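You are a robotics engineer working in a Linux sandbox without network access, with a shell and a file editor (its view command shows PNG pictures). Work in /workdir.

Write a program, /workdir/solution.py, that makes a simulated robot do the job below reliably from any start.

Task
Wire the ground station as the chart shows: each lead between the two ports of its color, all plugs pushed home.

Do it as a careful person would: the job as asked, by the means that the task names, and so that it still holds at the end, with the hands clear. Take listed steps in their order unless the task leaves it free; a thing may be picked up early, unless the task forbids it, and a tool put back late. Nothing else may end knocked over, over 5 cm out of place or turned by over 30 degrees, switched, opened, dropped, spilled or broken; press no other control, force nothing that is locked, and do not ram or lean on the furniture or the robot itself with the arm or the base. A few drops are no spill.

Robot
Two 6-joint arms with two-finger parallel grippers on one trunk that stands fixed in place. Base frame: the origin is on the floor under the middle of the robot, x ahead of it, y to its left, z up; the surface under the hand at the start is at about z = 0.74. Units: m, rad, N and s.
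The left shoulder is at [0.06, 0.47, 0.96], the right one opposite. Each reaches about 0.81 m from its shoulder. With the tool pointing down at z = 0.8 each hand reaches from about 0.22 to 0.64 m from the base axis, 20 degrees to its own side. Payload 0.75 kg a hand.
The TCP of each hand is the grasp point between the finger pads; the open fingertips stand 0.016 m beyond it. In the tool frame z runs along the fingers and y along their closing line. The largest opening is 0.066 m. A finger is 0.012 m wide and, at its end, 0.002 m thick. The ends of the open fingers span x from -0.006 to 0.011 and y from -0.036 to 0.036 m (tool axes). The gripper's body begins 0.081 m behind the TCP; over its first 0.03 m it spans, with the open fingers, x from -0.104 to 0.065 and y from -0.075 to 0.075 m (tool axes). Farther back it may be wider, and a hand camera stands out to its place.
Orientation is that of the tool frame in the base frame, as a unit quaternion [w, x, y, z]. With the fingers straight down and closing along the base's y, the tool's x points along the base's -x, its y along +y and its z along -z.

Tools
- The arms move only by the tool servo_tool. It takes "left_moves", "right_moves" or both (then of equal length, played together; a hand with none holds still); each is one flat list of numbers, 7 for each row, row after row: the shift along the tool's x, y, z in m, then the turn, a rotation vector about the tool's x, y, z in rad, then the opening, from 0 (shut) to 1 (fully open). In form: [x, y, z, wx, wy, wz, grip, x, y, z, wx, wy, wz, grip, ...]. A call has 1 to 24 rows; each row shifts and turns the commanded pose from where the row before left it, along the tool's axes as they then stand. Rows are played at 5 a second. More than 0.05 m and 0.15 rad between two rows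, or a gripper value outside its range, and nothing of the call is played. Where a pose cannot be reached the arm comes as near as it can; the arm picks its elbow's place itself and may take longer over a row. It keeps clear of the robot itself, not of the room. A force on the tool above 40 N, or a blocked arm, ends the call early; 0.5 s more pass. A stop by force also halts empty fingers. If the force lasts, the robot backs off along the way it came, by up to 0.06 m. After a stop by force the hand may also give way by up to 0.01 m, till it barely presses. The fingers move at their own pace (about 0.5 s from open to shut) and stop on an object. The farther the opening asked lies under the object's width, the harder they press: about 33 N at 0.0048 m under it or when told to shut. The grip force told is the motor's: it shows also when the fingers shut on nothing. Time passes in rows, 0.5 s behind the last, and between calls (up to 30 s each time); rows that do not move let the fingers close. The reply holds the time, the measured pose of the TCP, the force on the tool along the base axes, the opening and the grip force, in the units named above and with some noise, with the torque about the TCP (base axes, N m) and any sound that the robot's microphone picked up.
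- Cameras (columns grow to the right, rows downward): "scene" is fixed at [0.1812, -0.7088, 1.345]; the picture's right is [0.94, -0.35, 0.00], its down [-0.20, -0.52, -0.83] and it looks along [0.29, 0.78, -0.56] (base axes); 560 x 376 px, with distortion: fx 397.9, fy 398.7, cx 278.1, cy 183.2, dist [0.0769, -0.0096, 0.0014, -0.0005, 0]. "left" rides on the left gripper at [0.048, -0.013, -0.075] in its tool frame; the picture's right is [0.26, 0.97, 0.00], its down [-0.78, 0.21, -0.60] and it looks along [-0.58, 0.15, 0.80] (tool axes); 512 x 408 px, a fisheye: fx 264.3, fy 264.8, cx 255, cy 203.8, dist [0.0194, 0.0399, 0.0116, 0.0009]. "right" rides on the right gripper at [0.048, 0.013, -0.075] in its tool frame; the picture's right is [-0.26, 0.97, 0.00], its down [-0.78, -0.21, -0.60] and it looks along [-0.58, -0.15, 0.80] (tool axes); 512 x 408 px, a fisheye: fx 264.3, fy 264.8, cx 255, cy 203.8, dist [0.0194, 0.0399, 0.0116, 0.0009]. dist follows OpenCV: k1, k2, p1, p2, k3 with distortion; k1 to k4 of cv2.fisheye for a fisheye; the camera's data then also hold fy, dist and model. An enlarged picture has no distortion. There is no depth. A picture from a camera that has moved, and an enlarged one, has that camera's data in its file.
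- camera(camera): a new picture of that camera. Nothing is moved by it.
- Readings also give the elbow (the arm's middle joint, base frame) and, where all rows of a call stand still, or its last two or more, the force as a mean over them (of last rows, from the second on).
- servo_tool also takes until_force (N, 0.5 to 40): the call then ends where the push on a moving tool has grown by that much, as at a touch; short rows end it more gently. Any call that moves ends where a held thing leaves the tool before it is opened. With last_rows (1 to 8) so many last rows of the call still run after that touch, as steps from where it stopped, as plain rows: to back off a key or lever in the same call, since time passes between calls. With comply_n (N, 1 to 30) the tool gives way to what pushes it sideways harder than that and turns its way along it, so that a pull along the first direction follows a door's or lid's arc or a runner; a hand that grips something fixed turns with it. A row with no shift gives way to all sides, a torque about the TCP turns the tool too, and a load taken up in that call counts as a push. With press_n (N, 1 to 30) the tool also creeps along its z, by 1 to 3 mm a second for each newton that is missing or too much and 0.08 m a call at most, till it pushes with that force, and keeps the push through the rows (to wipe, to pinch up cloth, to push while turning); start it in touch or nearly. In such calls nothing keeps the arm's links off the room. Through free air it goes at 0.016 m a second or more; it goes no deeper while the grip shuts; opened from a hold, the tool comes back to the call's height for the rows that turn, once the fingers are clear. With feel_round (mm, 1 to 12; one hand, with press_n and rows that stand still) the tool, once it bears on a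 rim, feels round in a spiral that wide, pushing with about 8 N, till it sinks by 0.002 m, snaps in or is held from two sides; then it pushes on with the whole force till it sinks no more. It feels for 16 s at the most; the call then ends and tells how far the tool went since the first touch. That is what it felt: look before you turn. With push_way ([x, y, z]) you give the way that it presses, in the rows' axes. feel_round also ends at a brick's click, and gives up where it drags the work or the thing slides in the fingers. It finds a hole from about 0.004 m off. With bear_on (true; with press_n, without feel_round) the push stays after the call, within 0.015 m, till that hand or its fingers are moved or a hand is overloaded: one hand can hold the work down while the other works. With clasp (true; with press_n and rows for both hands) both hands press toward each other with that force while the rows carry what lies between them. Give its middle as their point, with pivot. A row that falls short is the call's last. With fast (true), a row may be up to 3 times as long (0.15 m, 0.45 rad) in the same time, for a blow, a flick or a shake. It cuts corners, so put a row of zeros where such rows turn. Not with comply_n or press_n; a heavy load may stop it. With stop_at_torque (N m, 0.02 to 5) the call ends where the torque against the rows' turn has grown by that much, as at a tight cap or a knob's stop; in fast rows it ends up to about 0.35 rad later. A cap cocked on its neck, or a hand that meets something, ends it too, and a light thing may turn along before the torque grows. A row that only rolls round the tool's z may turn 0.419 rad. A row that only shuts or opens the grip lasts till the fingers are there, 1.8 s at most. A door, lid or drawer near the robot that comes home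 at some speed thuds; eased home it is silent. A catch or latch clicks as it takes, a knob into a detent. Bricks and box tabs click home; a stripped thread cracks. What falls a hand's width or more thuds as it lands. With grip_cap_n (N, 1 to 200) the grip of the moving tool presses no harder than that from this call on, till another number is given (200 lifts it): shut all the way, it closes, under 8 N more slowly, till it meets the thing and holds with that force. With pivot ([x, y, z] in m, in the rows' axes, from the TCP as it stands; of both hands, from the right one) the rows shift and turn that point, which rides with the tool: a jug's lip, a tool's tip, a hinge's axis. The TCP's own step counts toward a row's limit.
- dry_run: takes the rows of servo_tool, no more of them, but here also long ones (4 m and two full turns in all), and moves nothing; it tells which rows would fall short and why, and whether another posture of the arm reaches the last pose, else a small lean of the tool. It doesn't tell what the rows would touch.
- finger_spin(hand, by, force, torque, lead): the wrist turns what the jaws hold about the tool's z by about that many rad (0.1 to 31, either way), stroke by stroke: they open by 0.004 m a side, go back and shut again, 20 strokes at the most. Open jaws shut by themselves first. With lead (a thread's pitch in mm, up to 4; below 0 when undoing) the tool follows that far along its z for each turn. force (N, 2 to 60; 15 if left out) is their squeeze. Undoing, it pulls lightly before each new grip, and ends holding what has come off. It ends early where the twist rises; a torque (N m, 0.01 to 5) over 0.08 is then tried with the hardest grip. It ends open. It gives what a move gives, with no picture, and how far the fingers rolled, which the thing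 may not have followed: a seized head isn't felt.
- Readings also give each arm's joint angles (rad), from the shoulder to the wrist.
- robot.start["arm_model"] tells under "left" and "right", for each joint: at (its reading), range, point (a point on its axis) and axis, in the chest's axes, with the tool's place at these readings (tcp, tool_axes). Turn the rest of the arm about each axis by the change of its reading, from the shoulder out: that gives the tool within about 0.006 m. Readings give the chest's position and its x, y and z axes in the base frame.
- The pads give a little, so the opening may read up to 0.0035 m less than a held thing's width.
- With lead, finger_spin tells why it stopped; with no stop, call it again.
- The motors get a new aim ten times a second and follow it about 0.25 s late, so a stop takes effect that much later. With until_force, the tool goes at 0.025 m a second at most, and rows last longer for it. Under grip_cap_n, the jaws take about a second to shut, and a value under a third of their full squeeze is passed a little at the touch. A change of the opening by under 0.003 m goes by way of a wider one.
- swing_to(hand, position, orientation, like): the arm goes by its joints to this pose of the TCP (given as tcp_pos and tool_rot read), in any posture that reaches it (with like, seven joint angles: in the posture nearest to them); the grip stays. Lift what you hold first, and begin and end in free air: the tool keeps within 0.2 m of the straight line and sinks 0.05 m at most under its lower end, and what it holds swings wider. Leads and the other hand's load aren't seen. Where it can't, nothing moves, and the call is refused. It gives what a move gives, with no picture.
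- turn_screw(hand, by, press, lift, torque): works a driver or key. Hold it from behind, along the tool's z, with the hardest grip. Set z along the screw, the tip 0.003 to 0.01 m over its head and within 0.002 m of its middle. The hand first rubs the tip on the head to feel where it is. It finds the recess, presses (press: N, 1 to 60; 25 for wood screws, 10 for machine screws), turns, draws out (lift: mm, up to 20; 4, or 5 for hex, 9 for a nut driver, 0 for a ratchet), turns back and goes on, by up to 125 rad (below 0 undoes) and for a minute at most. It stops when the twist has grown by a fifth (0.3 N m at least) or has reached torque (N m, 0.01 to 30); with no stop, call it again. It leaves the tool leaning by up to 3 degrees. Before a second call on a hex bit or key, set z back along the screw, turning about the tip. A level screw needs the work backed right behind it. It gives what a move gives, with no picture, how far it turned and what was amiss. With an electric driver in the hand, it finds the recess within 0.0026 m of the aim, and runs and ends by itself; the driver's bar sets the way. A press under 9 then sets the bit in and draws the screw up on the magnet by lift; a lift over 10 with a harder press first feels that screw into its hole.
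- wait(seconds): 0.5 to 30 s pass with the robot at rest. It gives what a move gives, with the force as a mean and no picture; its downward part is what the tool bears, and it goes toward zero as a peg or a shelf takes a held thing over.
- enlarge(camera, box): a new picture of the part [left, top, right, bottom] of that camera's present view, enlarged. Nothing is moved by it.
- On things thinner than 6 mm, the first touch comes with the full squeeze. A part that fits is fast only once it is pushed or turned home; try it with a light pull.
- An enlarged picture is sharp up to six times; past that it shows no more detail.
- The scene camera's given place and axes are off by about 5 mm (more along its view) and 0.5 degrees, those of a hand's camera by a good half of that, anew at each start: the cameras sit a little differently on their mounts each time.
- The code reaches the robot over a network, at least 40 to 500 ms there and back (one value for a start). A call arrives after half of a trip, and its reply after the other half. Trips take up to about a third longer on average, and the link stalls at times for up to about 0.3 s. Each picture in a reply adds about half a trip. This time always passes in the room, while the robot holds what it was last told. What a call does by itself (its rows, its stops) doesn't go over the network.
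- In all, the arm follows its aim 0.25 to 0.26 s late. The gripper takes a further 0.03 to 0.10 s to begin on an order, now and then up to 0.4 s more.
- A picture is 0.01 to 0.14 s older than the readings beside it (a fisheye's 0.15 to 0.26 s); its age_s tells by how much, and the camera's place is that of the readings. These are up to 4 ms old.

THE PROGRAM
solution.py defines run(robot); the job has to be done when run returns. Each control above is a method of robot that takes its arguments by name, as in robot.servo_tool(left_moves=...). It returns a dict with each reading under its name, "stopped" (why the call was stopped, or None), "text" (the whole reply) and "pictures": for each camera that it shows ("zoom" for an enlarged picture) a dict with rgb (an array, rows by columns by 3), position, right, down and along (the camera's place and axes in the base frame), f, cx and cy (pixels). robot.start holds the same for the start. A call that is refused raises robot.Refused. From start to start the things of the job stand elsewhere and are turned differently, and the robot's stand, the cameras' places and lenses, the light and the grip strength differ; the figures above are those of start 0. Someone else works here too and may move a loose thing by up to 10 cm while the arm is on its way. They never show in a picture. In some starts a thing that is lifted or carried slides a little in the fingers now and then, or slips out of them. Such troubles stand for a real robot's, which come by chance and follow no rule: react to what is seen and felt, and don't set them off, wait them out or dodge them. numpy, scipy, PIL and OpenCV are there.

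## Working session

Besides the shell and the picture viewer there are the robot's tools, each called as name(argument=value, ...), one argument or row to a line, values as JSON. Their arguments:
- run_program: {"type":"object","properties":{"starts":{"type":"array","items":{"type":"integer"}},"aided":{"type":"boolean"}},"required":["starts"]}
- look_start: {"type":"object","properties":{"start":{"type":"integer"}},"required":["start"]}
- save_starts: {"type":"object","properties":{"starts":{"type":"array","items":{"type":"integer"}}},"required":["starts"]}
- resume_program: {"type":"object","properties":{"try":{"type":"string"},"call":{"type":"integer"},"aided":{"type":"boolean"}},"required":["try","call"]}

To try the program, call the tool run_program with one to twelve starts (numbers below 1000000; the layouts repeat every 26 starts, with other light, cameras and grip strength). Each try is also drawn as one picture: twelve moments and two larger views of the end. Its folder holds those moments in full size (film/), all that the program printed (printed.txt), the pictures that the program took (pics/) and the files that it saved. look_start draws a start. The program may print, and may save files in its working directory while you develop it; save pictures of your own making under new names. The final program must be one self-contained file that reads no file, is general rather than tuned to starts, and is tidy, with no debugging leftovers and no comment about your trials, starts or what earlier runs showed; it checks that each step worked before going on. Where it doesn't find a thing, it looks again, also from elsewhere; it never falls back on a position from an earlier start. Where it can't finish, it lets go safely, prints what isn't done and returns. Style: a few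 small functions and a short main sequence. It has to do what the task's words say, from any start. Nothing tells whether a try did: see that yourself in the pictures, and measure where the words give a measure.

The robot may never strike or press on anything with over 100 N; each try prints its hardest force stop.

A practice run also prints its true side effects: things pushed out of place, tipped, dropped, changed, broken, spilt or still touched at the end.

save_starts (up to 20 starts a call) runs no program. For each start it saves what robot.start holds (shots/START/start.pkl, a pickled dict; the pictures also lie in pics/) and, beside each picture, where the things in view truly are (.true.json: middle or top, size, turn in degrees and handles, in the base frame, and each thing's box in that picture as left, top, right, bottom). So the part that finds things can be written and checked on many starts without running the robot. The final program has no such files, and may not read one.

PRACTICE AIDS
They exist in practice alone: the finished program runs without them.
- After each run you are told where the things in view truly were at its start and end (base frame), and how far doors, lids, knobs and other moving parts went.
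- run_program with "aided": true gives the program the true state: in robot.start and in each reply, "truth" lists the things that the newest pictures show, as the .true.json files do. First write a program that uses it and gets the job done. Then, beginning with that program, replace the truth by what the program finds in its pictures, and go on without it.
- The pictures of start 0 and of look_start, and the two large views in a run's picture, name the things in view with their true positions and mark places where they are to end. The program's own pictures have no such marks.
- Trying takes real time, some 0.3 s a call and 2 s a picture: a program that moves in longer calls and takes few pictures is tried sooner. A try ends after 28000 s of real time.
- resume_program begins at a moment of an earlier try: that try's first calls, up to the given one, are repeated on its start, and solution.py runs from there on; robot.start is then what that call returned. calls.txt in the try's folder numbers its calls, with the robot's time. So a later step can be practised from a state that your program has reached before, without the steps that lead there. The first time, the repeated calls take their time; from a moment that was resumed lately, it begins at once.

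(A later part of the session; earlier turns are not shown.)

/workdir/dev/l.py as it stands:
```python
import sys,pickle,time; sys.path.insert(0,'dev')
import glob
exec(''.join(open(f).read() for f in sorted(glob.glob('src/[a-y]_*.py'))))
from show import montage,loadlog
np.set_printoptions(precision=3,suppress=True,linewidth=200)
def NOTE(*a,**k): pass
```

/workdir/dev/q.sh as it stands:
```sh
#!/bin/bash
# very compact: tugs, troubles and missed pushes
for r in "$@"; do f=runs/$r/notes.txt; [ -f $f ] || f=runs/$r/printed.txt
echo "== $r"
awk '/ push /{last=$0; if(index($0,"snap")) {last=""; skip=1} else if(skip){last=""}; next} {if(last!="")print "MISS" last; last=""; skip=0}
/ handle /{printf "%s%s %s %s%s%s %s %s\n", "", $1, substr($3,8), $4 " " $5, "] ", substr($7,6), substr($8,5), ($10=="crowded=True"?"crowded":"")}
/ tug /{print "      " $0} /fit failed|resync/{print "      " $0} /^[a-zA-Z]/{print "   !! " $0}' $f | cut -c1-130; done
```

```bash
cd /workdir; cat src/f_work.py src/z_hook.py
```

```text
# ---------------------------------------------------------------- the work

@dataclass
class Port:
    box: str
    label: str
    colour: str
    place: np.ndarray
    views: dict = field(default_factory=dict)  # for each arm that reaches it: place, skew and attitude, as that arm has them
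    lookout: tuple = None  # once a plug was let go in it: the arm that did so, with a pose from which the plug shows
    filled: bool = False
    tries: int = 0
    failures: int = 0  # since the lead was last moved
    tugs: list = field(default_factory=list)  # the places where the lead was taken to be moved


def find_boxes(arms):
    """The rough middle of each box's front, from views along the desk."""
    best = {box: (0.0, None) for box in CHART}
    for x, rise, first in ((0.34, 0.14, 0.3), (0.3, 0.12, 0.36), (0.36, 0.16, 0.33)):
        for arm in arms:
            for y in np.arange(first, -0.01, -0.12) * arm.sign:
                arm.move((x, y, DESK + rise), attitude(0, 0, 20))
                found = spot_faces(arm.look(np.array([x + 0.2, y, DESK + PORT_HEIGHT]), 130))
                best = {box: max(best[box], found[box], key=lambda match: match[0]) for box in CHART}
            arm.park()
        if all(score > 0.55 for score, _ in best.values()):
            break
    return {box: middle for box, (score, middle) in best.items() if score > 0.5}


def plugging_attitude(arm, box, middle):
    """The hand leans sideways to keep the wrist bent and in range, but only a little where it has to clear the tall box."""
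    lean = np.interp(arm.sign * middle[1], (-0.01, 0.12, 0.18, 0.33), (-20, 0, 0, 15))
    return attitude(0, arm.sign * (np.clip(lean, -6, 6) if box == "MONITOR" else lean))


def measure_box(arm, box, middle, rot):
    """The middle and the skew of a box's front, as the arm has them where it will line a plug up."""
    for back, aside in ((0.11, 0), (0.13, 0), (0.12, 0.015), (0.12, -0.015)):
        arm.move((middle[0] - back, middle[1] + aside, DESK + 0.08), rot)
        score, rough = spot_faces(arm.look(middle, 110))[box]
        if score > 0.45:
            arm.move(rough - 0.055 * X - rot @ HELD * (0, 1, 1), rot, step=0.02)
            view = arm.look(rough, 135)
            score, seen, skew = fit_face(view, box, spot_faces(view, 0.11)[box][1])
            NOTE('box', box=box, arm=arm.side, score=score, seen=seen, rough=(seen - rough) * 1000, skew=np.degrees(turn_between(np.eye(3), skew)))
            place = arm.pos + skew.T @ (seen - arm.pos)
            arm.move(arm.aim[0] + (-0.05, 0, 0.02))
            if score > 0.6:
                return place, skew
    return None


def survey(arms):
    """All ports, each measured by the arms that can plug into it."""
    boxes = find_boxes(arms)
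    offsets = (Y * PORT_SPACING / 2, -Y * PORT_SPACING / 2)
    ports = {box: [Port(box, *marking, middle + offset) for marking, offset in zip(CHART[box], offsets)]
             for box, middle in boxes.items()}
    for arm in arms:
        for box, middle in sorted(boxes.items(), key=lambda item: -arm.sign * item[1][1]):
            rot = plugging_attitude(arm, box, middle)
            in_reach = [arm.reaches(port.place - BODY_LENGTH / 2 * X - rot @ HELD, rot) for port in ports[box]]
            measured = measure_box(arm, box, middle, rot) if any(in_reach) else None
            for port, offset, reached in zip(ports[box], offsets, in_reach):
                if measured and reached:
                    port.place = measured[0] + offset
                    port.views[arm] = port.place, measured[1], rot
        arm.park()
    return [port for pair in ports.values() for port in pair if port.views]


def look_over(arms, ports, shift):
    """For each arm, maps of its side of the desk."""
    (front, middle, _), desks = np.mean([port.place for port in ports], axis=0), {arm: [] for arm in arms}
    for arm in arms:
        for x, y, pitch in ((0.29, 0.25, 0), (0.35, 0.27, 15), (0.31, 0.08, 5)):
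            outward = np.clip(middle * arm.sign + y + shift[1], -0.02, 0.4)
            arm.move((x + shift[0], outward * arm.sign, DESK + 0.23 + shift[2]), attitude(0, 0, pitch))
            desks[arm].append(DeskMap(arm.look(), np.array([front - 0.17, arm.pos[1]]), (0.21, 0.24)))
        arm.park()
    return desks


def lies_loose(spot, ports):
    """Whether a spot lies before the boxes, and is not the image of a plug that is already in."""
    camera = spot.seen_in.view.place
    seated = np.array([port.place - back * X for port in ports if port.filled and port.colour == spot.colour
                       for back in (0.013, 0.05)]).reshape(-1, 3)
    images = camera + (seated - camera) * (camera[2] - spot.centre[2]) / (camera[2] - seated[:, 2:])
    return spot.centre[0] < ports[0].place[0] + 0.025 and all(distance(images, spot.centre) > 0.04)


def loose_plugs(desks, ports):
    """The plugs that are still to go in, each from the view that was nearest to it."""
    found = [plug for desk in sum(desks.values(), []) for colour in TINT for plug in desk.plugs(colour)
             if port_for(plug, ports) and lies_loose(plug, ports)]
    plugs = []
    for plug in sorted(found, key=lambda plug: distance(plug.centre, plug.seen_in.view.place)):
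        if all(other.colour != plug.colour or distance(other.centre, plug.centre) > 0.06 for other in plugs):
            plugs.append(plug)
    return plugs


def cable_ends(desks, ports):
    """For each lead whose plug does not show, the bit of its cable that lies farthest from its ports."""
    for colour in {port.colour for port in ports if not port.filled}:
        anchor = max((port for port in ports if port.colour == colour), key=lambda port: port.filled).place
        bits = [bit for desk in sum(desks.values(), []) for bit in desk.cable(colour, anchor)
                if bit.centre[0] < anchor[0] - 0.01 and distance(bit.centre, anchor) < CABLE_LENGTH + 0.08]
        if bits:
            yield max(bits, key=lambda bit: distance(bit.centre, anchor))


def clear_of_boxes(points, ports):
    tall = [port.place[1] for port in ports if port.box == "MONITOR"]
    heights = np.where((np.abs(points[:, 1:2] - tall) < 0.075).any(1), TALL_BOX, LOW_BOX)
    front = min(ports, key=lambda port: abs(port.place[1] - points[0, 1])).place[0]
    return all((points[:, 0] < front - 0.012) | (points[:, 2] > DESK + heights))


def grasp_attitude(arm, spot, ports, most_slant):
    """How the arm can take hold of a spot, slanted to it as little as the boxes and its reach allow; None if it cannot."""
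    heading, slope = np.degrees([np.arctan2(spot.axis[1], spot.axis[0]), np.arcsin(spot.axis[2])])
    if any(port.filled and distance(port.place - 0.02 * X, spot.centre) < 0.075 for port in ports):
        return None
    for slant in sorted(np.arange(-most_slant, most_slant + 1, 10), key=abs):
        rot = attitude(heading + slant, 0, PITCH + np.clip(slope, -12, 12))
        pos = spot.centre - rot @ HELD
        if abs(heading + slant) < 150 and clear_of_boxes(pos + CORNERS @ rot.T, ports) and arm.reaches(pos, rot):
            return rot
    return None


def hover(arm, spot, rot, locate):
    """Brings the hand over a spot, and finds the spot and how to take it anew in the view from there."""
    for _ in range(3):
        arm.opening = NARROW + 0.014 * np.linalg.norm(np.cross(spot.axis, rot @ FORWARD))
        pos = spot.centre - rot @ HELD
        arm.move(pos - 0.1 * rot[:, 2] if arm.reaches(pos - 0.1 * rot[:, 2], rot) else pos + 0.06 * Z, rot)
        nearer, rot = locate(DeskMap(arm.look(), spot.centre, (0.14, 0.14)), spot)
        if rot is None:
            break
        if distance(nearer.centre, spot.centre) < 0.04:
            return nearer, rot
        spot = nearer
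    raise Trouble(f"the {spot.colour} lead did not lie to hand where it had been seen")


def close_on(arm, spot, rot):
    """Lowers the fingers on both sides of a spot till their tips rest on the desk, shuts them and lifts it."""
    pos, up = spot.centre - rot @ HELD, rot @ UP
    arm.opening = NARROW + 0.014 * np.linalg.norm(np.cross(spot.axis, rot @ FORWARD))
    arm.settle(pos + 0.012 * up, rot, 0.0012)
    arm.nudge(pos + 0.004 * up, rot, learn=False)
    lag = arm.pos - arm.aim[0]
    for _ in range(12):
        arm.move(arm.aim[0] - 0.002 * up)
        NOTE('  down', at=np.array([FORWARD, Y, UP]) @ rot.T @ (arm.pos - pos) * 1000, turn=np.degrees(turn_between(rot, arm.rot)), F=np.array(STATE['moved'][arm.side + '_wrist_force']))
        pressed = (arm.pos - arm.aim[0] - lag) @ up
        if pressed > 0.0035:
            arm.move(arm.aim[0] + (pressed - 0.001) * up)
            break
    arm.grip(0)
    arm.grip(0)
    NOTE(' shut', at=np.array([FORWARD, Y, UP]) @ rot.T @ (arm.pos - pos) * 1000, slant=float(np.degrees(np.arcsin(np.cross(spot.axis, rot @ FORWARD)[2]))), w=arm.width * 1000)
    arm.move(arm.aim[0] + 0.04 * up - 0.015 * rot @ FORWARD, step=0.015)
    if arm.width < 0.0008:
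        raise Trouble(f"the fingers missed the {spot.colour} lead")


def held_plug(arm, colour, view=None):
    """The plug in the fingers, as the hand's camera has it."""
    guess = Spot(colour, arm.pos + arm.rot @ HELD, arm.rot @ FORWARD)
    plug = fit_body(view or arm.look(guess.centre, 60), guess) if 0.008 < arm.width < 0.015 else None
    if plug is None or distance(plug.centre, guess.centre) > 0.015:
        raise Trouble(f"the {colour} plug is not in the fingers")
    ahead, aside, above = np.array([FORWARD, Y, UP]) @ arm.rot.T @ (plug.centre - guess.centre)
    if not (-0.007 < ahead < 0.007 and above > -0.004 and plug.axis @ guess.axis > np.cos(np.radians(15))):
        raise Trouble(f"the {colour} plug sits badly in the fingers")
    return plug


def pick_up(arm, plug, ports):
    def locate(desk, plug):
        nearer = min(desk.plugs(plug.colour), key=lambda other: distance(other.centre, plug.centre), default=None)
        return nearer, nearer and grasp_attitude(arm, nearer, ports, 40)

    plug, rot = hover(arm, plug, grasp_attitude(arm, plug, ports, 40), locate)
    arm.move(plug.centre - rot @ HELD + 0.032 * rot @ UP, rot)
    for attempt in range(4):
        nearer = fit_body(arm.look(plug.centre, 70), plug)
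        rot = nearer and grasp_attitude(arm, nearer, ports, 40)
        if rot is None:
            raise Trouble(f"from close by, the {plug.colour} plug did not lie to hand")
        agreed, plug = attempt and distance(nearer.centre, plug.centre) < 0.005, nearer
        if agreed:
            break
        arm.settle(plug.centre - rot @ HELD + 0.016 * rot @ UP, rot, 0.002)
    close_on(arm, plug, rot)
    held_plug(arm, plug.colour)


def line_up(arm, port, rot):
    """Holds the plug before its port. Returns the tool's pose for the pin to touch the hole, pointing straight in."""
    place, skew, _ = port.views[arm]
    pin = BODY_LENGTH / 2 + PIN_LENGTH[port.colour]
    goal = place - pin * X - rot @ HELD
    for attempt in range(5):
        viewpoint = goal - (0.018 + 0.002 * attempt) * X - 0.004 * arm.sign * rot[:, 1]
        arm.move(viewpoint - 0.01 * X, rot)
        arm.settle(viewpoint, rot, 0.002)
        view = arm.look(arm.pos + arm.rot @ (HELD + 0.012 * FORWARD), 60)
        plug = held_plug(arm, port.colour, view)
        score, hole = find_mark(view, port.box, HOLE_RADIUS[port.colour], arm.pos + skew @ (place - arm.pos), skew, 0.008)
        if score > 0.55:
            place = arm.pos + skew.T @ (hole - arm.pos)
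        correction = turn(np.cross(plug.axis, skew @ X))
        rot, goal = correction @ arm.rot, place - skew.T @ correction @ (plug.centre + pin * plug.axis - arm.pos)
        NOTE('line', score=score, turn=np.degrees(turn_between(arm.rot, rot)), off=(goal - 0.018 * X - 0.004 * arm.sign * rot[:, 1] - arm.pos) * 1000, hole=(place - port.views[arm][0]) * 1000)
        if score > 0.55 and plug.axis @ skew @ X > np.cos(np.radians(2.5)) and distance(goal - 0.02 * X, arm.pos) < 0.01:
            return goal, rot
    raise Trouble(f"the port {port.box} {port.label} did not show in front of the plug")


def push_home(arm, goal, rot, colour):
    """Feeds the pin into the hole in short steps, pushing harder where it sticks. Tells whether the plug snapped in."""
    for short in (0.011, 0.008, 0.005, 0.002):
        arm.nudge(goal - short * X, rot)
        NOTE('before', err=(arm.pos - goal) * 1000, colour=colour)
    push = 0.0
    while True:
        depth, snapped = arm.pos[0] - goal[0], "snap" in arm.heard
        if not snapped and (push > (30 if depth > 0.003 else 9) or depth > PIN_LENGTH[colour] + 0.009):
            return False
        arm.nudge(goal + (depth + 0.0025) * X, rot, learn=False, push=push)
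        NOTE('push', err=(arm.pos - goal) * 1000, push=push, colour=colour)
        if snapped:
            return True
        push += 2.5 * (arm.pos[0] - goal[0] < depth + 0.0012)


def is_seated(port):
    """Whether the plug shows home in its port."""
    arm, pos, rot = port.lookout
    body = port.views[arm][0] - BODY_LENGTH / 2 * X
    for shift in (0 * X, 0.01 * Z, -0.01 * X):
        arm.move(pos + shift, rot, step=0.015)
        plug = fit_body(arm.look(body, 60), Spot(port.colour, body, X))
        off = plug and port.views[arm][1].T @ (plug.centre - arm.pos) - (body - arm.pos)
        NOTE('seated', port=port.box + port.label, off=plug and off * 1000)
        if plug and off[0] > -0.005 and np.linalg.norm(off) < 0.01:
            return True
    return False


def plug_in(arm, port):
    """Carries the held plug to its port and pushes it home. After a miss it backs off, looks again and aims a little aside."""
    place, _, rot = port.views[arm]
    arm.move((min(arm.aim[0][0], place[0] - 0.11), arm.aim[0][1], CARRY_HEIGHT))
    arm.move((place[0] - 0.11, place[1], CARRY_HEIGHT), rot)
    for offset in (0 * Z, 0 * Z, -Z, Z, Y, -Y):
        goal, rot = line_up(arm, port, rot)
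        if push_home(arm, goal + 0.002 * offset, rot, port.colour):
            arm.move(arm.pos, arm.rot)
            arm.grip(NARROW)
            port.lookout = arm, arm.pos + 0.035 * arm.rot @ UP - 0.012 * X, arm.rot
            port.filled = is_seated(port)
            if port.filled:
                return
            break
        arm.move(goal - 0.02 * X, rot, step=0.008)
    raise Trouble(f"the {port.colour} plug did not snap into {port.box} {port.label}")


def check_all(arms, ports):
    """Looks at every plug once more, and counts a port as free if its plug has come out."""
    for arm in arms:
        own = [port for port in ports if port.lookout and port.lookout[0] is arm]
        for port in own:
            _, pos, rot = port.lookout
            arm.opening = NARROW
            arm.move(pos + (-0.05, 0, 0.02), rot)
            port.filled = is_seated(port)
            arm.move(pos + (-0.05, 0, 0.02))
        if own:
            arm.park()


def holds(arm, desk, near, ports, most_slant):
    """The free bits of a cable that lie on the desk and that the arm can take, nearest to a spot first, with attitudes."""
    for bit in desk.cable(near.colour, near.centre):
        raised = any(port.filled and port.colour == bit.colour and distance(port.place, bit.centre) < 0.17 for port in ports)
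        if raised or desk.crowded(bit, 0.035, 0.02):
            continue
        for way in sorted((1, -1), key=lambda way: -way * bit.axis @ near.axis):
            spot = Spot(bit.colour, bit.centre, way * bit.axis, desk)
            rot = grasp_attitude(arm, spot, ports, most_slant)
            if rot is not None:
                yield spot, rot


def drag_cost(desks, plug, port, ports, spot, rot, end):
    """How poor a choice it is to drag a spot to this end. The cable leaves the fingers straight and then trails behind."""
    length, trailing = distance(spot.centre, plug.centre), unit(plug.centre - end)
    directness = spot.axis @ unit(plug.centre - spot.centre)
    straight = np.sign(directness) * rot @ FORWARD
    rest = CABLE_LENGTH - 1.2 * length if abs(directness) > 0.7 else 0
    taut = any(distance(end, other.place) > max(distance(spot.centre, other.place), rest)
               for other in ports if other.filled and other.colour == plug.colour)
    if taut or trailing @ straight < 0 or distance(end, plug.centre) < length + 0.05:
        return np.inf
    way = unit(0.05 * straight + (length - 0.04) * trailing)
    drawn = Spot(plug.colour, end + (length + 0.015) * way, way)
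    cost = length + distance(end, spot.centre) + 0.15 * np.linalg.norm(np.cross(spot.axis, straight))
    cost += 0.5 * (1 - abs(directness)) + 0.3 * sum(distance(spot.centre, place) < 0.02 for place in port.tugs)
    cost += 0.3 * any(desk.crowded(drawn, half_width=0.025) for desk in sum(desks.values(), []))
    cost += 3 * max(0, drawn.centre[0] - (port.place[0] - 0.11))
    if arm_for(drawn, port, ports, 0) is None:
        cost += 1 + 4 * distance(drawn.centre, port.place - 0.17 * X)
    return cost


def plan_tug(desks, plug, port, ports):
    """The arm, the bit of cable, the attitude and the end of a drag that brings a plug to hand; None if there is none."""
    ends = [np.array([x, y, plug.centre[2]]) for x, y in product(np.arange(0.26, 0.43, 0.04), np.arange(-0.36, 0.37, 0.04))]
    plans = []
    for arm in desks:
        for desk in desks[arm]:
            usable = (hold for hold in holds(arm, desk, plug, ports, 50) if distance(hold[0].centre, plug.centre) > 0.045)
            for spot, rot in islice(usable, 0, 22, 7):
                plans += [(drag_cost(desks, plug, port, ports, spot, rot, end), arm, spot, rot, end)
                          for end in ends if arm.reaches(end - rot @ HELD, rot)]
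    cost, *plan = min(plans, key=lambda plan: plan[0], default=[np.inf])
    NOTE('plan', cost=float(cost), n=len(plans))
    return plan if cost < np.inf else None


def tug(arm, spot, rot, end, ports):
    """Takes a lead by its cable and drags it along the desk."""
    def locate(desk, spot):
        return next(holds(arm, desk, spot, ports, 60), (None, None))

    spot, rot = hover(arm, spot, rot, locate)
    for height in (0.032, 0.018):
        arm.move(spot.centre - rot @ HELD + height * Z, rot)
        spot, rot = locate(DeskMap(arm.look(), spot.centre, (0.05, 0.05)), spot)
        if rot is None:
            raise Trouble("from close by, the cable did not lie to hand")
    close_on(arm, Spot(spot.colour, spot.centre + 0.004 * rot @ FORWARD, spot.axis), rot)
    arm.move((*(end - rot @ HELD)[:2], DESK + 0.045), step=0.015)
    NOTE('dragged', w=arm.width * 1000)


def withdraw(arm, ports):
    """Lays down whatever the fingers hold, clear of the boxes, and parks the arm."""
    for _ in range(3):
        try:
            if arm.opening == 0 and arm.width > 0.0008:
                clear = min(arm.pos[0], ports[0].place[0] - 0.11)
                arm.move((clear, *arm.pos[1:]), arm.rot, step=0.015)
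                arm.nudge(np.array([clear, arm.pos[1], DESK + 0.027]), attitude(angles_of(arm.rot)[0], 0), learn=False)
            arm.grip(arm.opening or NARROW)
            return arm.park()
        except Trouble as trouble:
            print(trouble)
            arm.opening = NARROW


def port_for(plug, ports):
    """Of the free ports of a plug's colour, the one toward which it lies."""
    free = [port for port in ports if port.colour == plug.colour and not port.filled]
    return min(free, key=lambda port: abs(port.place - plug.centre - 0.3 * plug.axis)[1], default=None)


def arm_for(plug, port, ports, most_slant=20):
    """The arm that reaches the port and can take the plug most squarely; None if there is none."""
    arms = sorted(port.views, key=lambda arm: distance(arm.shoulder, plug.centre))
    return next((arm for slant in range(0, most_slant + 1, 10) for arm in arms
                 if grasp_attitude(arm, plug, ports, slant) is not None), None)


def urgency(plug, ports):
    """Plugs near the boxes come first, before cables hang over them. One that its other end will draw along can wait."""
    port = port_for(plug, ports)
    drawn_along = arm_for(plug, port, ports) is None and any(
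        other is not port and other.colour == plug.colour and not other.filled
        and distance(other.place, plug.centre) > CABLE_LENGTH + 0.08 for other in ports)
    waits = 0.15 * (drawn_along and plug.centre[0] < port.place[0] - 0.09) + 0.04 * plug.seen_in.crowded(plug)
    return plug.centre[0] - waits + (0.15 - 0.04 * port.tries if port.tries else 0)


def handle(desks, plug, ports, in_sight):
    """Plugs a plug in, or draws it to a better place if it cannot be picked up where it lies. Tells whether it is in."""
    port = port_for(plug, ports)
    arm = arm_for(plug, port, ports) if in_sight else None
    awkward = arm is None or port.failures > 1 or (plug.seen_in.crowded(plug) and len(port.tugs) < 2)
    NOTE('handle', colour=plug.colour, at=plug.centre, port=port.box + port.label, arm=arm and arm.side, awkward=awkward, crowded=plug.seen_in.crowded(plug))
    drag = plan_tug(desks, plug, port, ports) if awkward else None
    port.tries += 1
    try:
        if drag:
            arm, port.failures = drag[0], 0
            port.tugs.append(drag[1].centre)
            NOTE('tug', arm=arm.side, at=drag[1].centre, angles=angles_of(drag[2]), end=drag[3])
            tug(*drag, ports)
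        elif arm:
            pick_up(arm, plug, ports)
            plug_in(arm, port)
    except Trouble as trouble:
        print(trouble)
        port.failures += 1
    if arm:
        withdraw(arm, ports)
    return port.filled


def wire(arms, ports):
    """Looks at the desk and deals with the most urgent plug, till all plugs are seen to be home."""
    misses = 0
    for _ in range(MOST_ROUNDS):
        desks = look_over(arms, ports, LOOK_SHIFTS[misses % len(LOOK_SHIFTS)])
        plug = max(loose_plugs(desks, ports), key=lambda plug: urgency(plug, ports), default=None)
        misses = 0 if plug else misses + 1
        if misses and misses % len(LOOK_SHIFTS) == 0:
            plug = next(cable_ends(desks, ports), None)
        if plug and (not handle(desks, plug, ports, in_sight=not misses) or all(port.filled for port in ports)):
            check_all(arms, ports)
        if all(port.filled for port in ports):
            return
    check_all(arms, ports)


def run(robot):
    arms, ports = [Arm(robot, side) for side in ("left", "right")], []
    try:
        for arm in arms:
            arm.calibrate()
            arm.park()
        ports = survey(arms)
        if ports:
            wire(arms, ports)
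    except Trouble as trouble:
        print(trouble)
        for arm in arms:
            withdraw(arm, ports)
    done = {(port.box, port.label) for port in ports if port.filled}
    missing = [f"{box} {label}" for box in CHART for label, _ in CHART[box] if (box, label) not in done]
    print("Not plugged in: " + ", ".join(missing) if missing else "All eight plugs are home.")


# ======================================================== development hooks
import pickle, sys, traceback
np.set_printoptions(precision=3, suppress=True, linewidth=200)
MOST_ROUNDS = 22
LOG, STATE = [], dict(calls=0, reply=None, moved=None, arm=None)
def fmt(v):
    if isinstance(v, np.ndarray): return '[' + ' '.join(f'{x:.3f}' if np.abs(v).max() < 0.8 and np.abs(v).max() > 0.2 and len(v) == 3 and abs(v[2] - 0.76) < 0.06 else f'{x:.1f}' for x in v) + ']'
    return f'{v:.2f}' if isinstance(v, float) else str(v)
def true_plug(colour, pos):
    t = [t for t in (STATE['reply'].get('truth') or []) if t['name'] == colour + ' plug']
    return min(t, key=lambda t: distance(np.array(t['centre']), pos), default=None)
def NOTE(tag, **k):
    extra = ''
    if tag in ('before', 'in', 'felt', 'push'):
        a, r = STATE['arm'], STATE['moved']; t = true_plug(k.pop('colour'), a.pos)
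        extra = f" F{fmt(np.array(r[a.side + '_wrist_force']))} w{a.width * 1000:.1f} {r.get('heard') or ''}" + (f" true {t['centre']} {t['yaw']} {t['tilt']}" if t else '')
        if tag == 'felt': extra += ' | ' + ' '.join(l for l in r['text'].split('\n') if ':' not in l or 'stop' in l or 'fe' in l[:3])[:300]
    _print(f"{STATE['calls']:4d}", tag, ' '.join(f'{n}={fmt(v)}' for n, v in k.items()) + extra, file=NOTES, flush=True)
NOTES, _print = open('notes.txt', 'w'), print
def print(*a):
    _print(*a, file=NOTES, flush=True)
    if str(a[0]).startswith(('All', 'Not')): _print(*a)
class Proxy:
    def __init__(self, robot): self._r = robot; self.start = robot.start; self.Refused = robot.Refused
    def __getattr__(self, name):
        f = getattr(self._r, name)
        def call(**k):
            r = f(**k); STATE['calls'] += 1; STATE['time'] = r.get('time'); STATE['reply'] = r
            if name == 'servo_tool': STATE['moved'] = r
            else: STATE['pic'] = next(iter(r['pictures'].values()))
            return r
        return call
_look = Arm.look
def look(self, *a):
    v = _look(self, *a); STATE['arm'] = self
    LOG.append(dict(tag=sys._getframe(1).f_code.co_name, call=STATE['calls'], side=self.side, pic=STATE['pic'], balance=self.balance, truth=STATE['reply'].get('truth'), pos=self.pos, rot=self.rot, width=self.width, shift=self.rot @ self.mount_error))
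    return v
Arm.look = look
_fit = fit_body
def fit_body(view, guess):
    p = _fit(view, guess); a = STATE['arm']; t = true_plug(guess.colour, guess.centre)
    LOG[-1].update(guess=(guess.colour, guess.centre, guess.axis), fit=p and (p.centre, p.axis))
    if p:
        B = np.array([FORWARD, Y, UP]) @ a.rot.T; ax = B @ p.axis
        NOTE('  fit', q=float(QUALITY[0]), tool=B @ (p.centre - a.pos - a.rot @ HELD) * 1000, yaw_pitch=np.degrees(ax[1:]), w=a.width * 1000, true=t and (t['centre'], t['yaw'], t['tilt']))
    else: NOTE('  fit failed', q=float(QUALITY[0]))
    return p
_run = run
def run(robot):
    try: _run(Proxy(robot))
    except Exception: traceback.print_exc(file=sys.stdout)
    finally:
        for e in LOG: e['pic'] = dict(e['pic'], rgb=None, png=cv2.imencode('.png', e['pic']['rgb'])[1])
        pickle.dump(LOG, open('log.pkl', 'wb'))
```

```bash
cd /workdir; dev/q.sh 022_start45 022_start48 022_start49; cat dev/show.py; cat dev/tr.py
```

```text
== 022_start45
108 red at=[0.487 -0.185] POWERA None 
       108 tug arm=left at=[0.441 0.004 0.746] angles=[-84.6 0.0 30.0] end=[0.380 0.240 0.747]
162 red at=[0.430 0.054] POWERA left 
237 yellow at=[0.429 -0.172] RECORDERIN right 
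323 red at=[0.424 0.392] RECEIVERDC left 
   !! the fingers missed the red lead
390 red at=[0.421 0.394] RECEIVERDC left 
   !! the fingers missed the red lead
453 red at=[0.420 0.391] RECEIVERDC left 
       453 tug arm=left at=[0.376 0.373 0.746] angles=[23.5 0.0 30.0] end=[0.340 0.320 0.747]
521 red at=[0.383 0.338] RECEIVERDC left 
598 green at=[0.382 -0.241] MONITORAV right 
678 blue at=[0.336 -0.222] MONITORDC right 
759 yellow at=[0.333 0.349] RECEIVERAV left 
836 green at=[0.278 0.098] RECORDEROUT right 
923 blue at=[0.286 0.103] POWERB left 
   !! All eight plugs are home.
== 022_start48
101 red at=[0.484 0.210] RECEIVERDC None 
       101 tug arm=left at=[0.466 0.165 0.746] angles=[70.2 0.0 30.0] end=[0.380 0.240 0.747]
   !! the left arm did not get through: stopped in row 3 (left hand): the held thing left the tool; the commanded pose is now the 
150 red at=[0.484 0.213] RECEIVERDC left 
   !! the red plug sits badly in the fingers
206 red at=[0.433 0.217] RECEIVERDC left 
       206 tug arm=left at=[0.382 0.157 0.746] angles=[52.1 0.0 30.0] end=[0.300 0.160 0.747]
   !! the red lead did not lie to hand where it had been seen
237 red at=[0.433 0.217] RECEIVERDC left 
326 yellow at=[0.448 -0.229] RECORDERIN right 
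404 red at=[0.408 -0.086] POWERA left 
490 yellow at=[0.446 0.307] RECEIVERAV None crowded
       490 tug arm=left at=[0.407 0.283 0.746] angles=[37.1 0.0 30.0] end=[0.340 0.320 0.746]
564 yellow at=[0.401 0.332] RECEIVERAV left crowded
       564 tug arm=right at=[0.313 0.155 0.746] angles=[91.4 0.0 30.0] end=[0.300 0.040 0.746]
637 yellow at=[0.343 0.238] RECEIVERAV left 
716 blue at=[0.389 -0.122] MONITORDC right 
806 green at=[0.351 -0.070] MONITORAV right 
901 blue at=[0.308 0.238] POWERB left 
977 green at=[0.331 0.189] RECORDEROUT left 
      1046   fit failed q=0.50
      1049   fit failed q=0.50
      1052   fit failed q=0.50
1108 red at=[0.471 0.024] POWERA None crowded
      1122   fit failed q=0.50
      1125   fit failed q=0.50
      1128   fit failed q=0.50
1184 red at=[0.470 0.024] POWERA None crowded
      1198   fit failed q=0.50
      1201   fit failed q=0.50
      1204   fit failed q=0.50
1260 red at=[0.471 0.024] POWERA None crowded
      1274   fit failed q=0.50
      1277   fit failed q=0.50
      1280   fit failed q=0.50
1336 red at=[0.470 0.024] POWERA None crowded
      1350   fit failed q=0.50
      1353   fit failed q=0.50
      1356   fit failed q=0.50
1412 red at=[0.470 0.024] POWERA None crowded
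      1426   fit failed q=0.50
      1429   fit failed q=0.50
      1432   fit failed q=0.50
1488 red at=[0.470 0.024] POWERA None crowded
      1502   fit failed q=0.50
      1505   fit failed q=0.50
      1508   fit failed q=0.50
1564 red at=[0.470 0.024] POWERA None crowded
      1578   fit failed q=0.50
      1581   fit failed q=0.50
      1584   fit failed q=0.50
1640 red at=[0.470 0.024] POWERA None crowded
      1654   fit failed q=0.50
      1657   fit failed q=0.50
      1660   fit failed q=0.50
1716 red at=[0.470 0.024] POWERA None crowded
      1730   fit failed q=0.50
      1733   fit failed q=0.50
      1736   fit failed q=0.50
      1782   fit failed q=0.50
      1785   fit failed q=0.50
      1788   fit failed q=0.50
   !! Not plugged in: POWER A
== 022_start49
101 yellow at=[0.473 -0.266] RECORDERIN None 
       101 tug arm=right at=[0.465 -0.221 0.746] angles=[-50.2 0.0 30.0] end=[0.380 -0.240 0.747]
158 yellow at=[0.461 -0.308] RECORDERIN right 
   !! from close by, the yellow plug did not lie to hand
197 yellow at=[0.460 -0.311] RECORDERIN right 
288 yellow at=[0.399 0.127] RECEIVERAV left 
372 blue at=[0.394 0.309] POWERB left 
MISS 412 push err=[-0.0 -2.2 0.1] push=7.50 F[-12.8 5.6 1.1] w11.0  true [0.509, 0.054, 0.779] 91.0 91
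   !! the blue plug did not snap into POWER B
496 blue at=[0.508 0.068] POWERB left crowded
       496 tug arm=left at=[0.458 0.068 0.746] angles=[-10.5 0.0 30.0] end=[0.340 0.080 0.746]
   !! the fingers missed the blue lead
575 blue at=[0.507 0.069] POWERB left crowded
       575 tug arm=left at=[0.417 0.092 0.746] angles=[-26.7 0.0 30.0] end=[0.300 0.080 0.746]
   !! the fingers missed the blue lead
651 blue at=[0.507 0.069] POWERB left crowded
   !! the blue lead did not lie to hand where it had been seen
709 blue at=[0.506 0.069] POWERB left crowded
       709 tug arm=left at=[0.458 0.073 0.746] angles=[-17.9 0.0 30.0] end=[0.380 0.080 0.746]
   !! the fingers missed the blue lead
782 blue at=[0.506 0.069] POWERB left crowded
   !! the blue lead did not lie to hand where it had been seen
840 blue at=[0.391 -0.216] MONITORDC right 
917 blue at=[0.506 0.069] POWERB left crowded
       917 tug arm=left at=[0.410 0.073 0.746] angles=[-16.3 0.0 30.0] end=[0.340 0.040 0.746]
   !! the fingers missed the blue lead
1002 red at=[0.365 0.257] RECEIVERDC left 
1081 blue at=[0.506 0.070] POWERB left crowded
   !! the blue lead did not lie to hand where it had been seen
1149 red at=[0.333 -0.130] POWERA left 
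MISS1199 push err=[0.3 -1.7 -0.6] push=7.50 F[-16.5 6.3 6.3] w10.7  true [0.509, 0.115, 0.778] -91.0 90
1251 blue at=[0.505 0.070] POWERB left crowded
      1251 tug arm=left at=[0.427 0.052 0.746] angles=[-26.2 0.0 30.0] end=[0.340 0.040 0.746]
   !! the fingers missed the blue lead
1349 blue at=[0.506 0.071] POWERB left crowded
   !! the blue lead did not lie to hand where it had been seen
1422 green at=[0.250 -0.161] MONITORAV None 
      1422 tug arm=right at=[0.256 -0.099 0.746] angles=[93.7 0.0 30.0] end=[0.260 -0.040 0.746]
1516 blue at=[0.505 0.071] POWERB left crowded
      1516 tug arm=left at=[0.388 0.065 0.746] angles=[15.2 0.0 30.0] end=[0.300 -0.000 0.746]
      1566   fit failed q=0.50
      1569   fit failed q=0.50
      1572   fit failed q=0.50
1613 green at=[0.230 -0.139] MONITORAV None 
      1613 tug arm=right at=[0.242 -0.070 0.746] angles=[114.9 0.0 30.0] end=[0.340 -0.000 0.746]
      1663   fit failed q=0.50
      1666   fit failed q=0.50
      1669   fit failed q=0.50
1710 green at=[0.305 -0.073] MONITORAV right 
1799 green at=[0.297 0.156] RECORDEROUT right crowded
      1799 tug arm=right at=[0.354 -0.051 0.746] angles=[117.9 0.0 30.0] end=[0.300 -0.120 0.746]
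      1846   fit failed q=0.50
      1849   fit failed q=0.50
      1852   fit failed q=0.50
      1893   fit failed q=0.50
      1896   fit failed q=0.50
      1899   fit failed q=0.50
   !! Not plugged in: POWER B, RECORDER OUT
import sys,pickle,cv2,numpy as np,glob
def montage(ims,cols,size,out='v/g.png',labels=None):
    tiles=[]; H=max(int(size*im.shape[0]/im.shape[1]) for im in ims); H=min(H,int(size*1.6))
    for i,im in enumerate(ims):
        if im.ndim==2: im=np.dstack([im]*3)
        im=np.clip(im,0,255).astype(np.uint8); s=min(size/im.shape[1],H/im.shape[0]); im=cv2.resize(im,None,fx=s,fy=s,interpolation=cv2.INTER_AREA if s<1 else cv2.INTER_CUBIC)
        c=np.zeros((H,size,3),np.uint8); c[:im.shape[0],:im.shape[1]]=im[:H,:size]
        if labels: cv2.putText(c,str(labels[i]),(4,15),0,0.5,(255,0,255),2)
        tiles.append(c)
    while len(tiles)%cols: tiles.append(tiles[0]*0)
    cv2.imwrite(out,np.vstack([np.hstack(tiles[i:i+cols]) for i in range(0,len(tiles),cols)])[:,:,::-1])
def loadlog(run):
    log=pickle.load(open(glob.glob(f'runs/{run}/log.pkl')[0],'rb'))
    for e in log:
        if e['pic']['rgb'] is None: e['pic']['rgb']=cv2.imdecode(e['pic'].pop('png'),1)
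    return log
if __name__=='__main__':
    # show.py cols size run lo hi [tags]
    cols,size,run,lo,hi=int(sys.argv[1]),int(sys.argv[2]),sys.argv[3],int(sys.argv[4]),int(sys.argv[5]); ims=[]; labels=[]
    for e in loadlog(run):
        if lo<=e['call']<=hi and (len(sys.argv)<7 or any(t in e['tag'] for t in sys.argv[6].split(','))): ims.append(e['pic']['rgb'][::-1,::-1]); labels.append(f"{e['call']} {e['side'][0]} {e['tag']}")
    montage(ims,cols,size,'v/g.png',labels)
exec(open('dev/l.py').read())
import sys
run,colour,lo,hi=sys.argv[1],sys.argv[2],int(sys.argv[3]),int(sys.argv[4])
last=None
for e in loadlog(run):
    if lo<=e['call']<=hi:
        t=[(tuple(t['centre']),t['yaw'],t['tilt']) for t in e['truth'] or [] if t['name']==colour+' plug']
        print(e['call'],e['tag'],e['side'],e['pos'],t)
```

```bash
cd /workdir; python3 dev/show.py 5 380 022_start45 290 560; ls runs/022_start45 runs/022_start45/film
```

```text
runs/022_start45:
calls.txt
film
film.png
log.pkl
notes.txt
pics
printed.txt
solution.py

runs/022_start45/film:
00_0s.png
01_35s.png
02_83s.png
03_120s.png
04_169s.png
05_235s.png
06_362s.png
07_497s.png
08_612s.png
09_719s.png
10_888s.png
11_1017s.png
```

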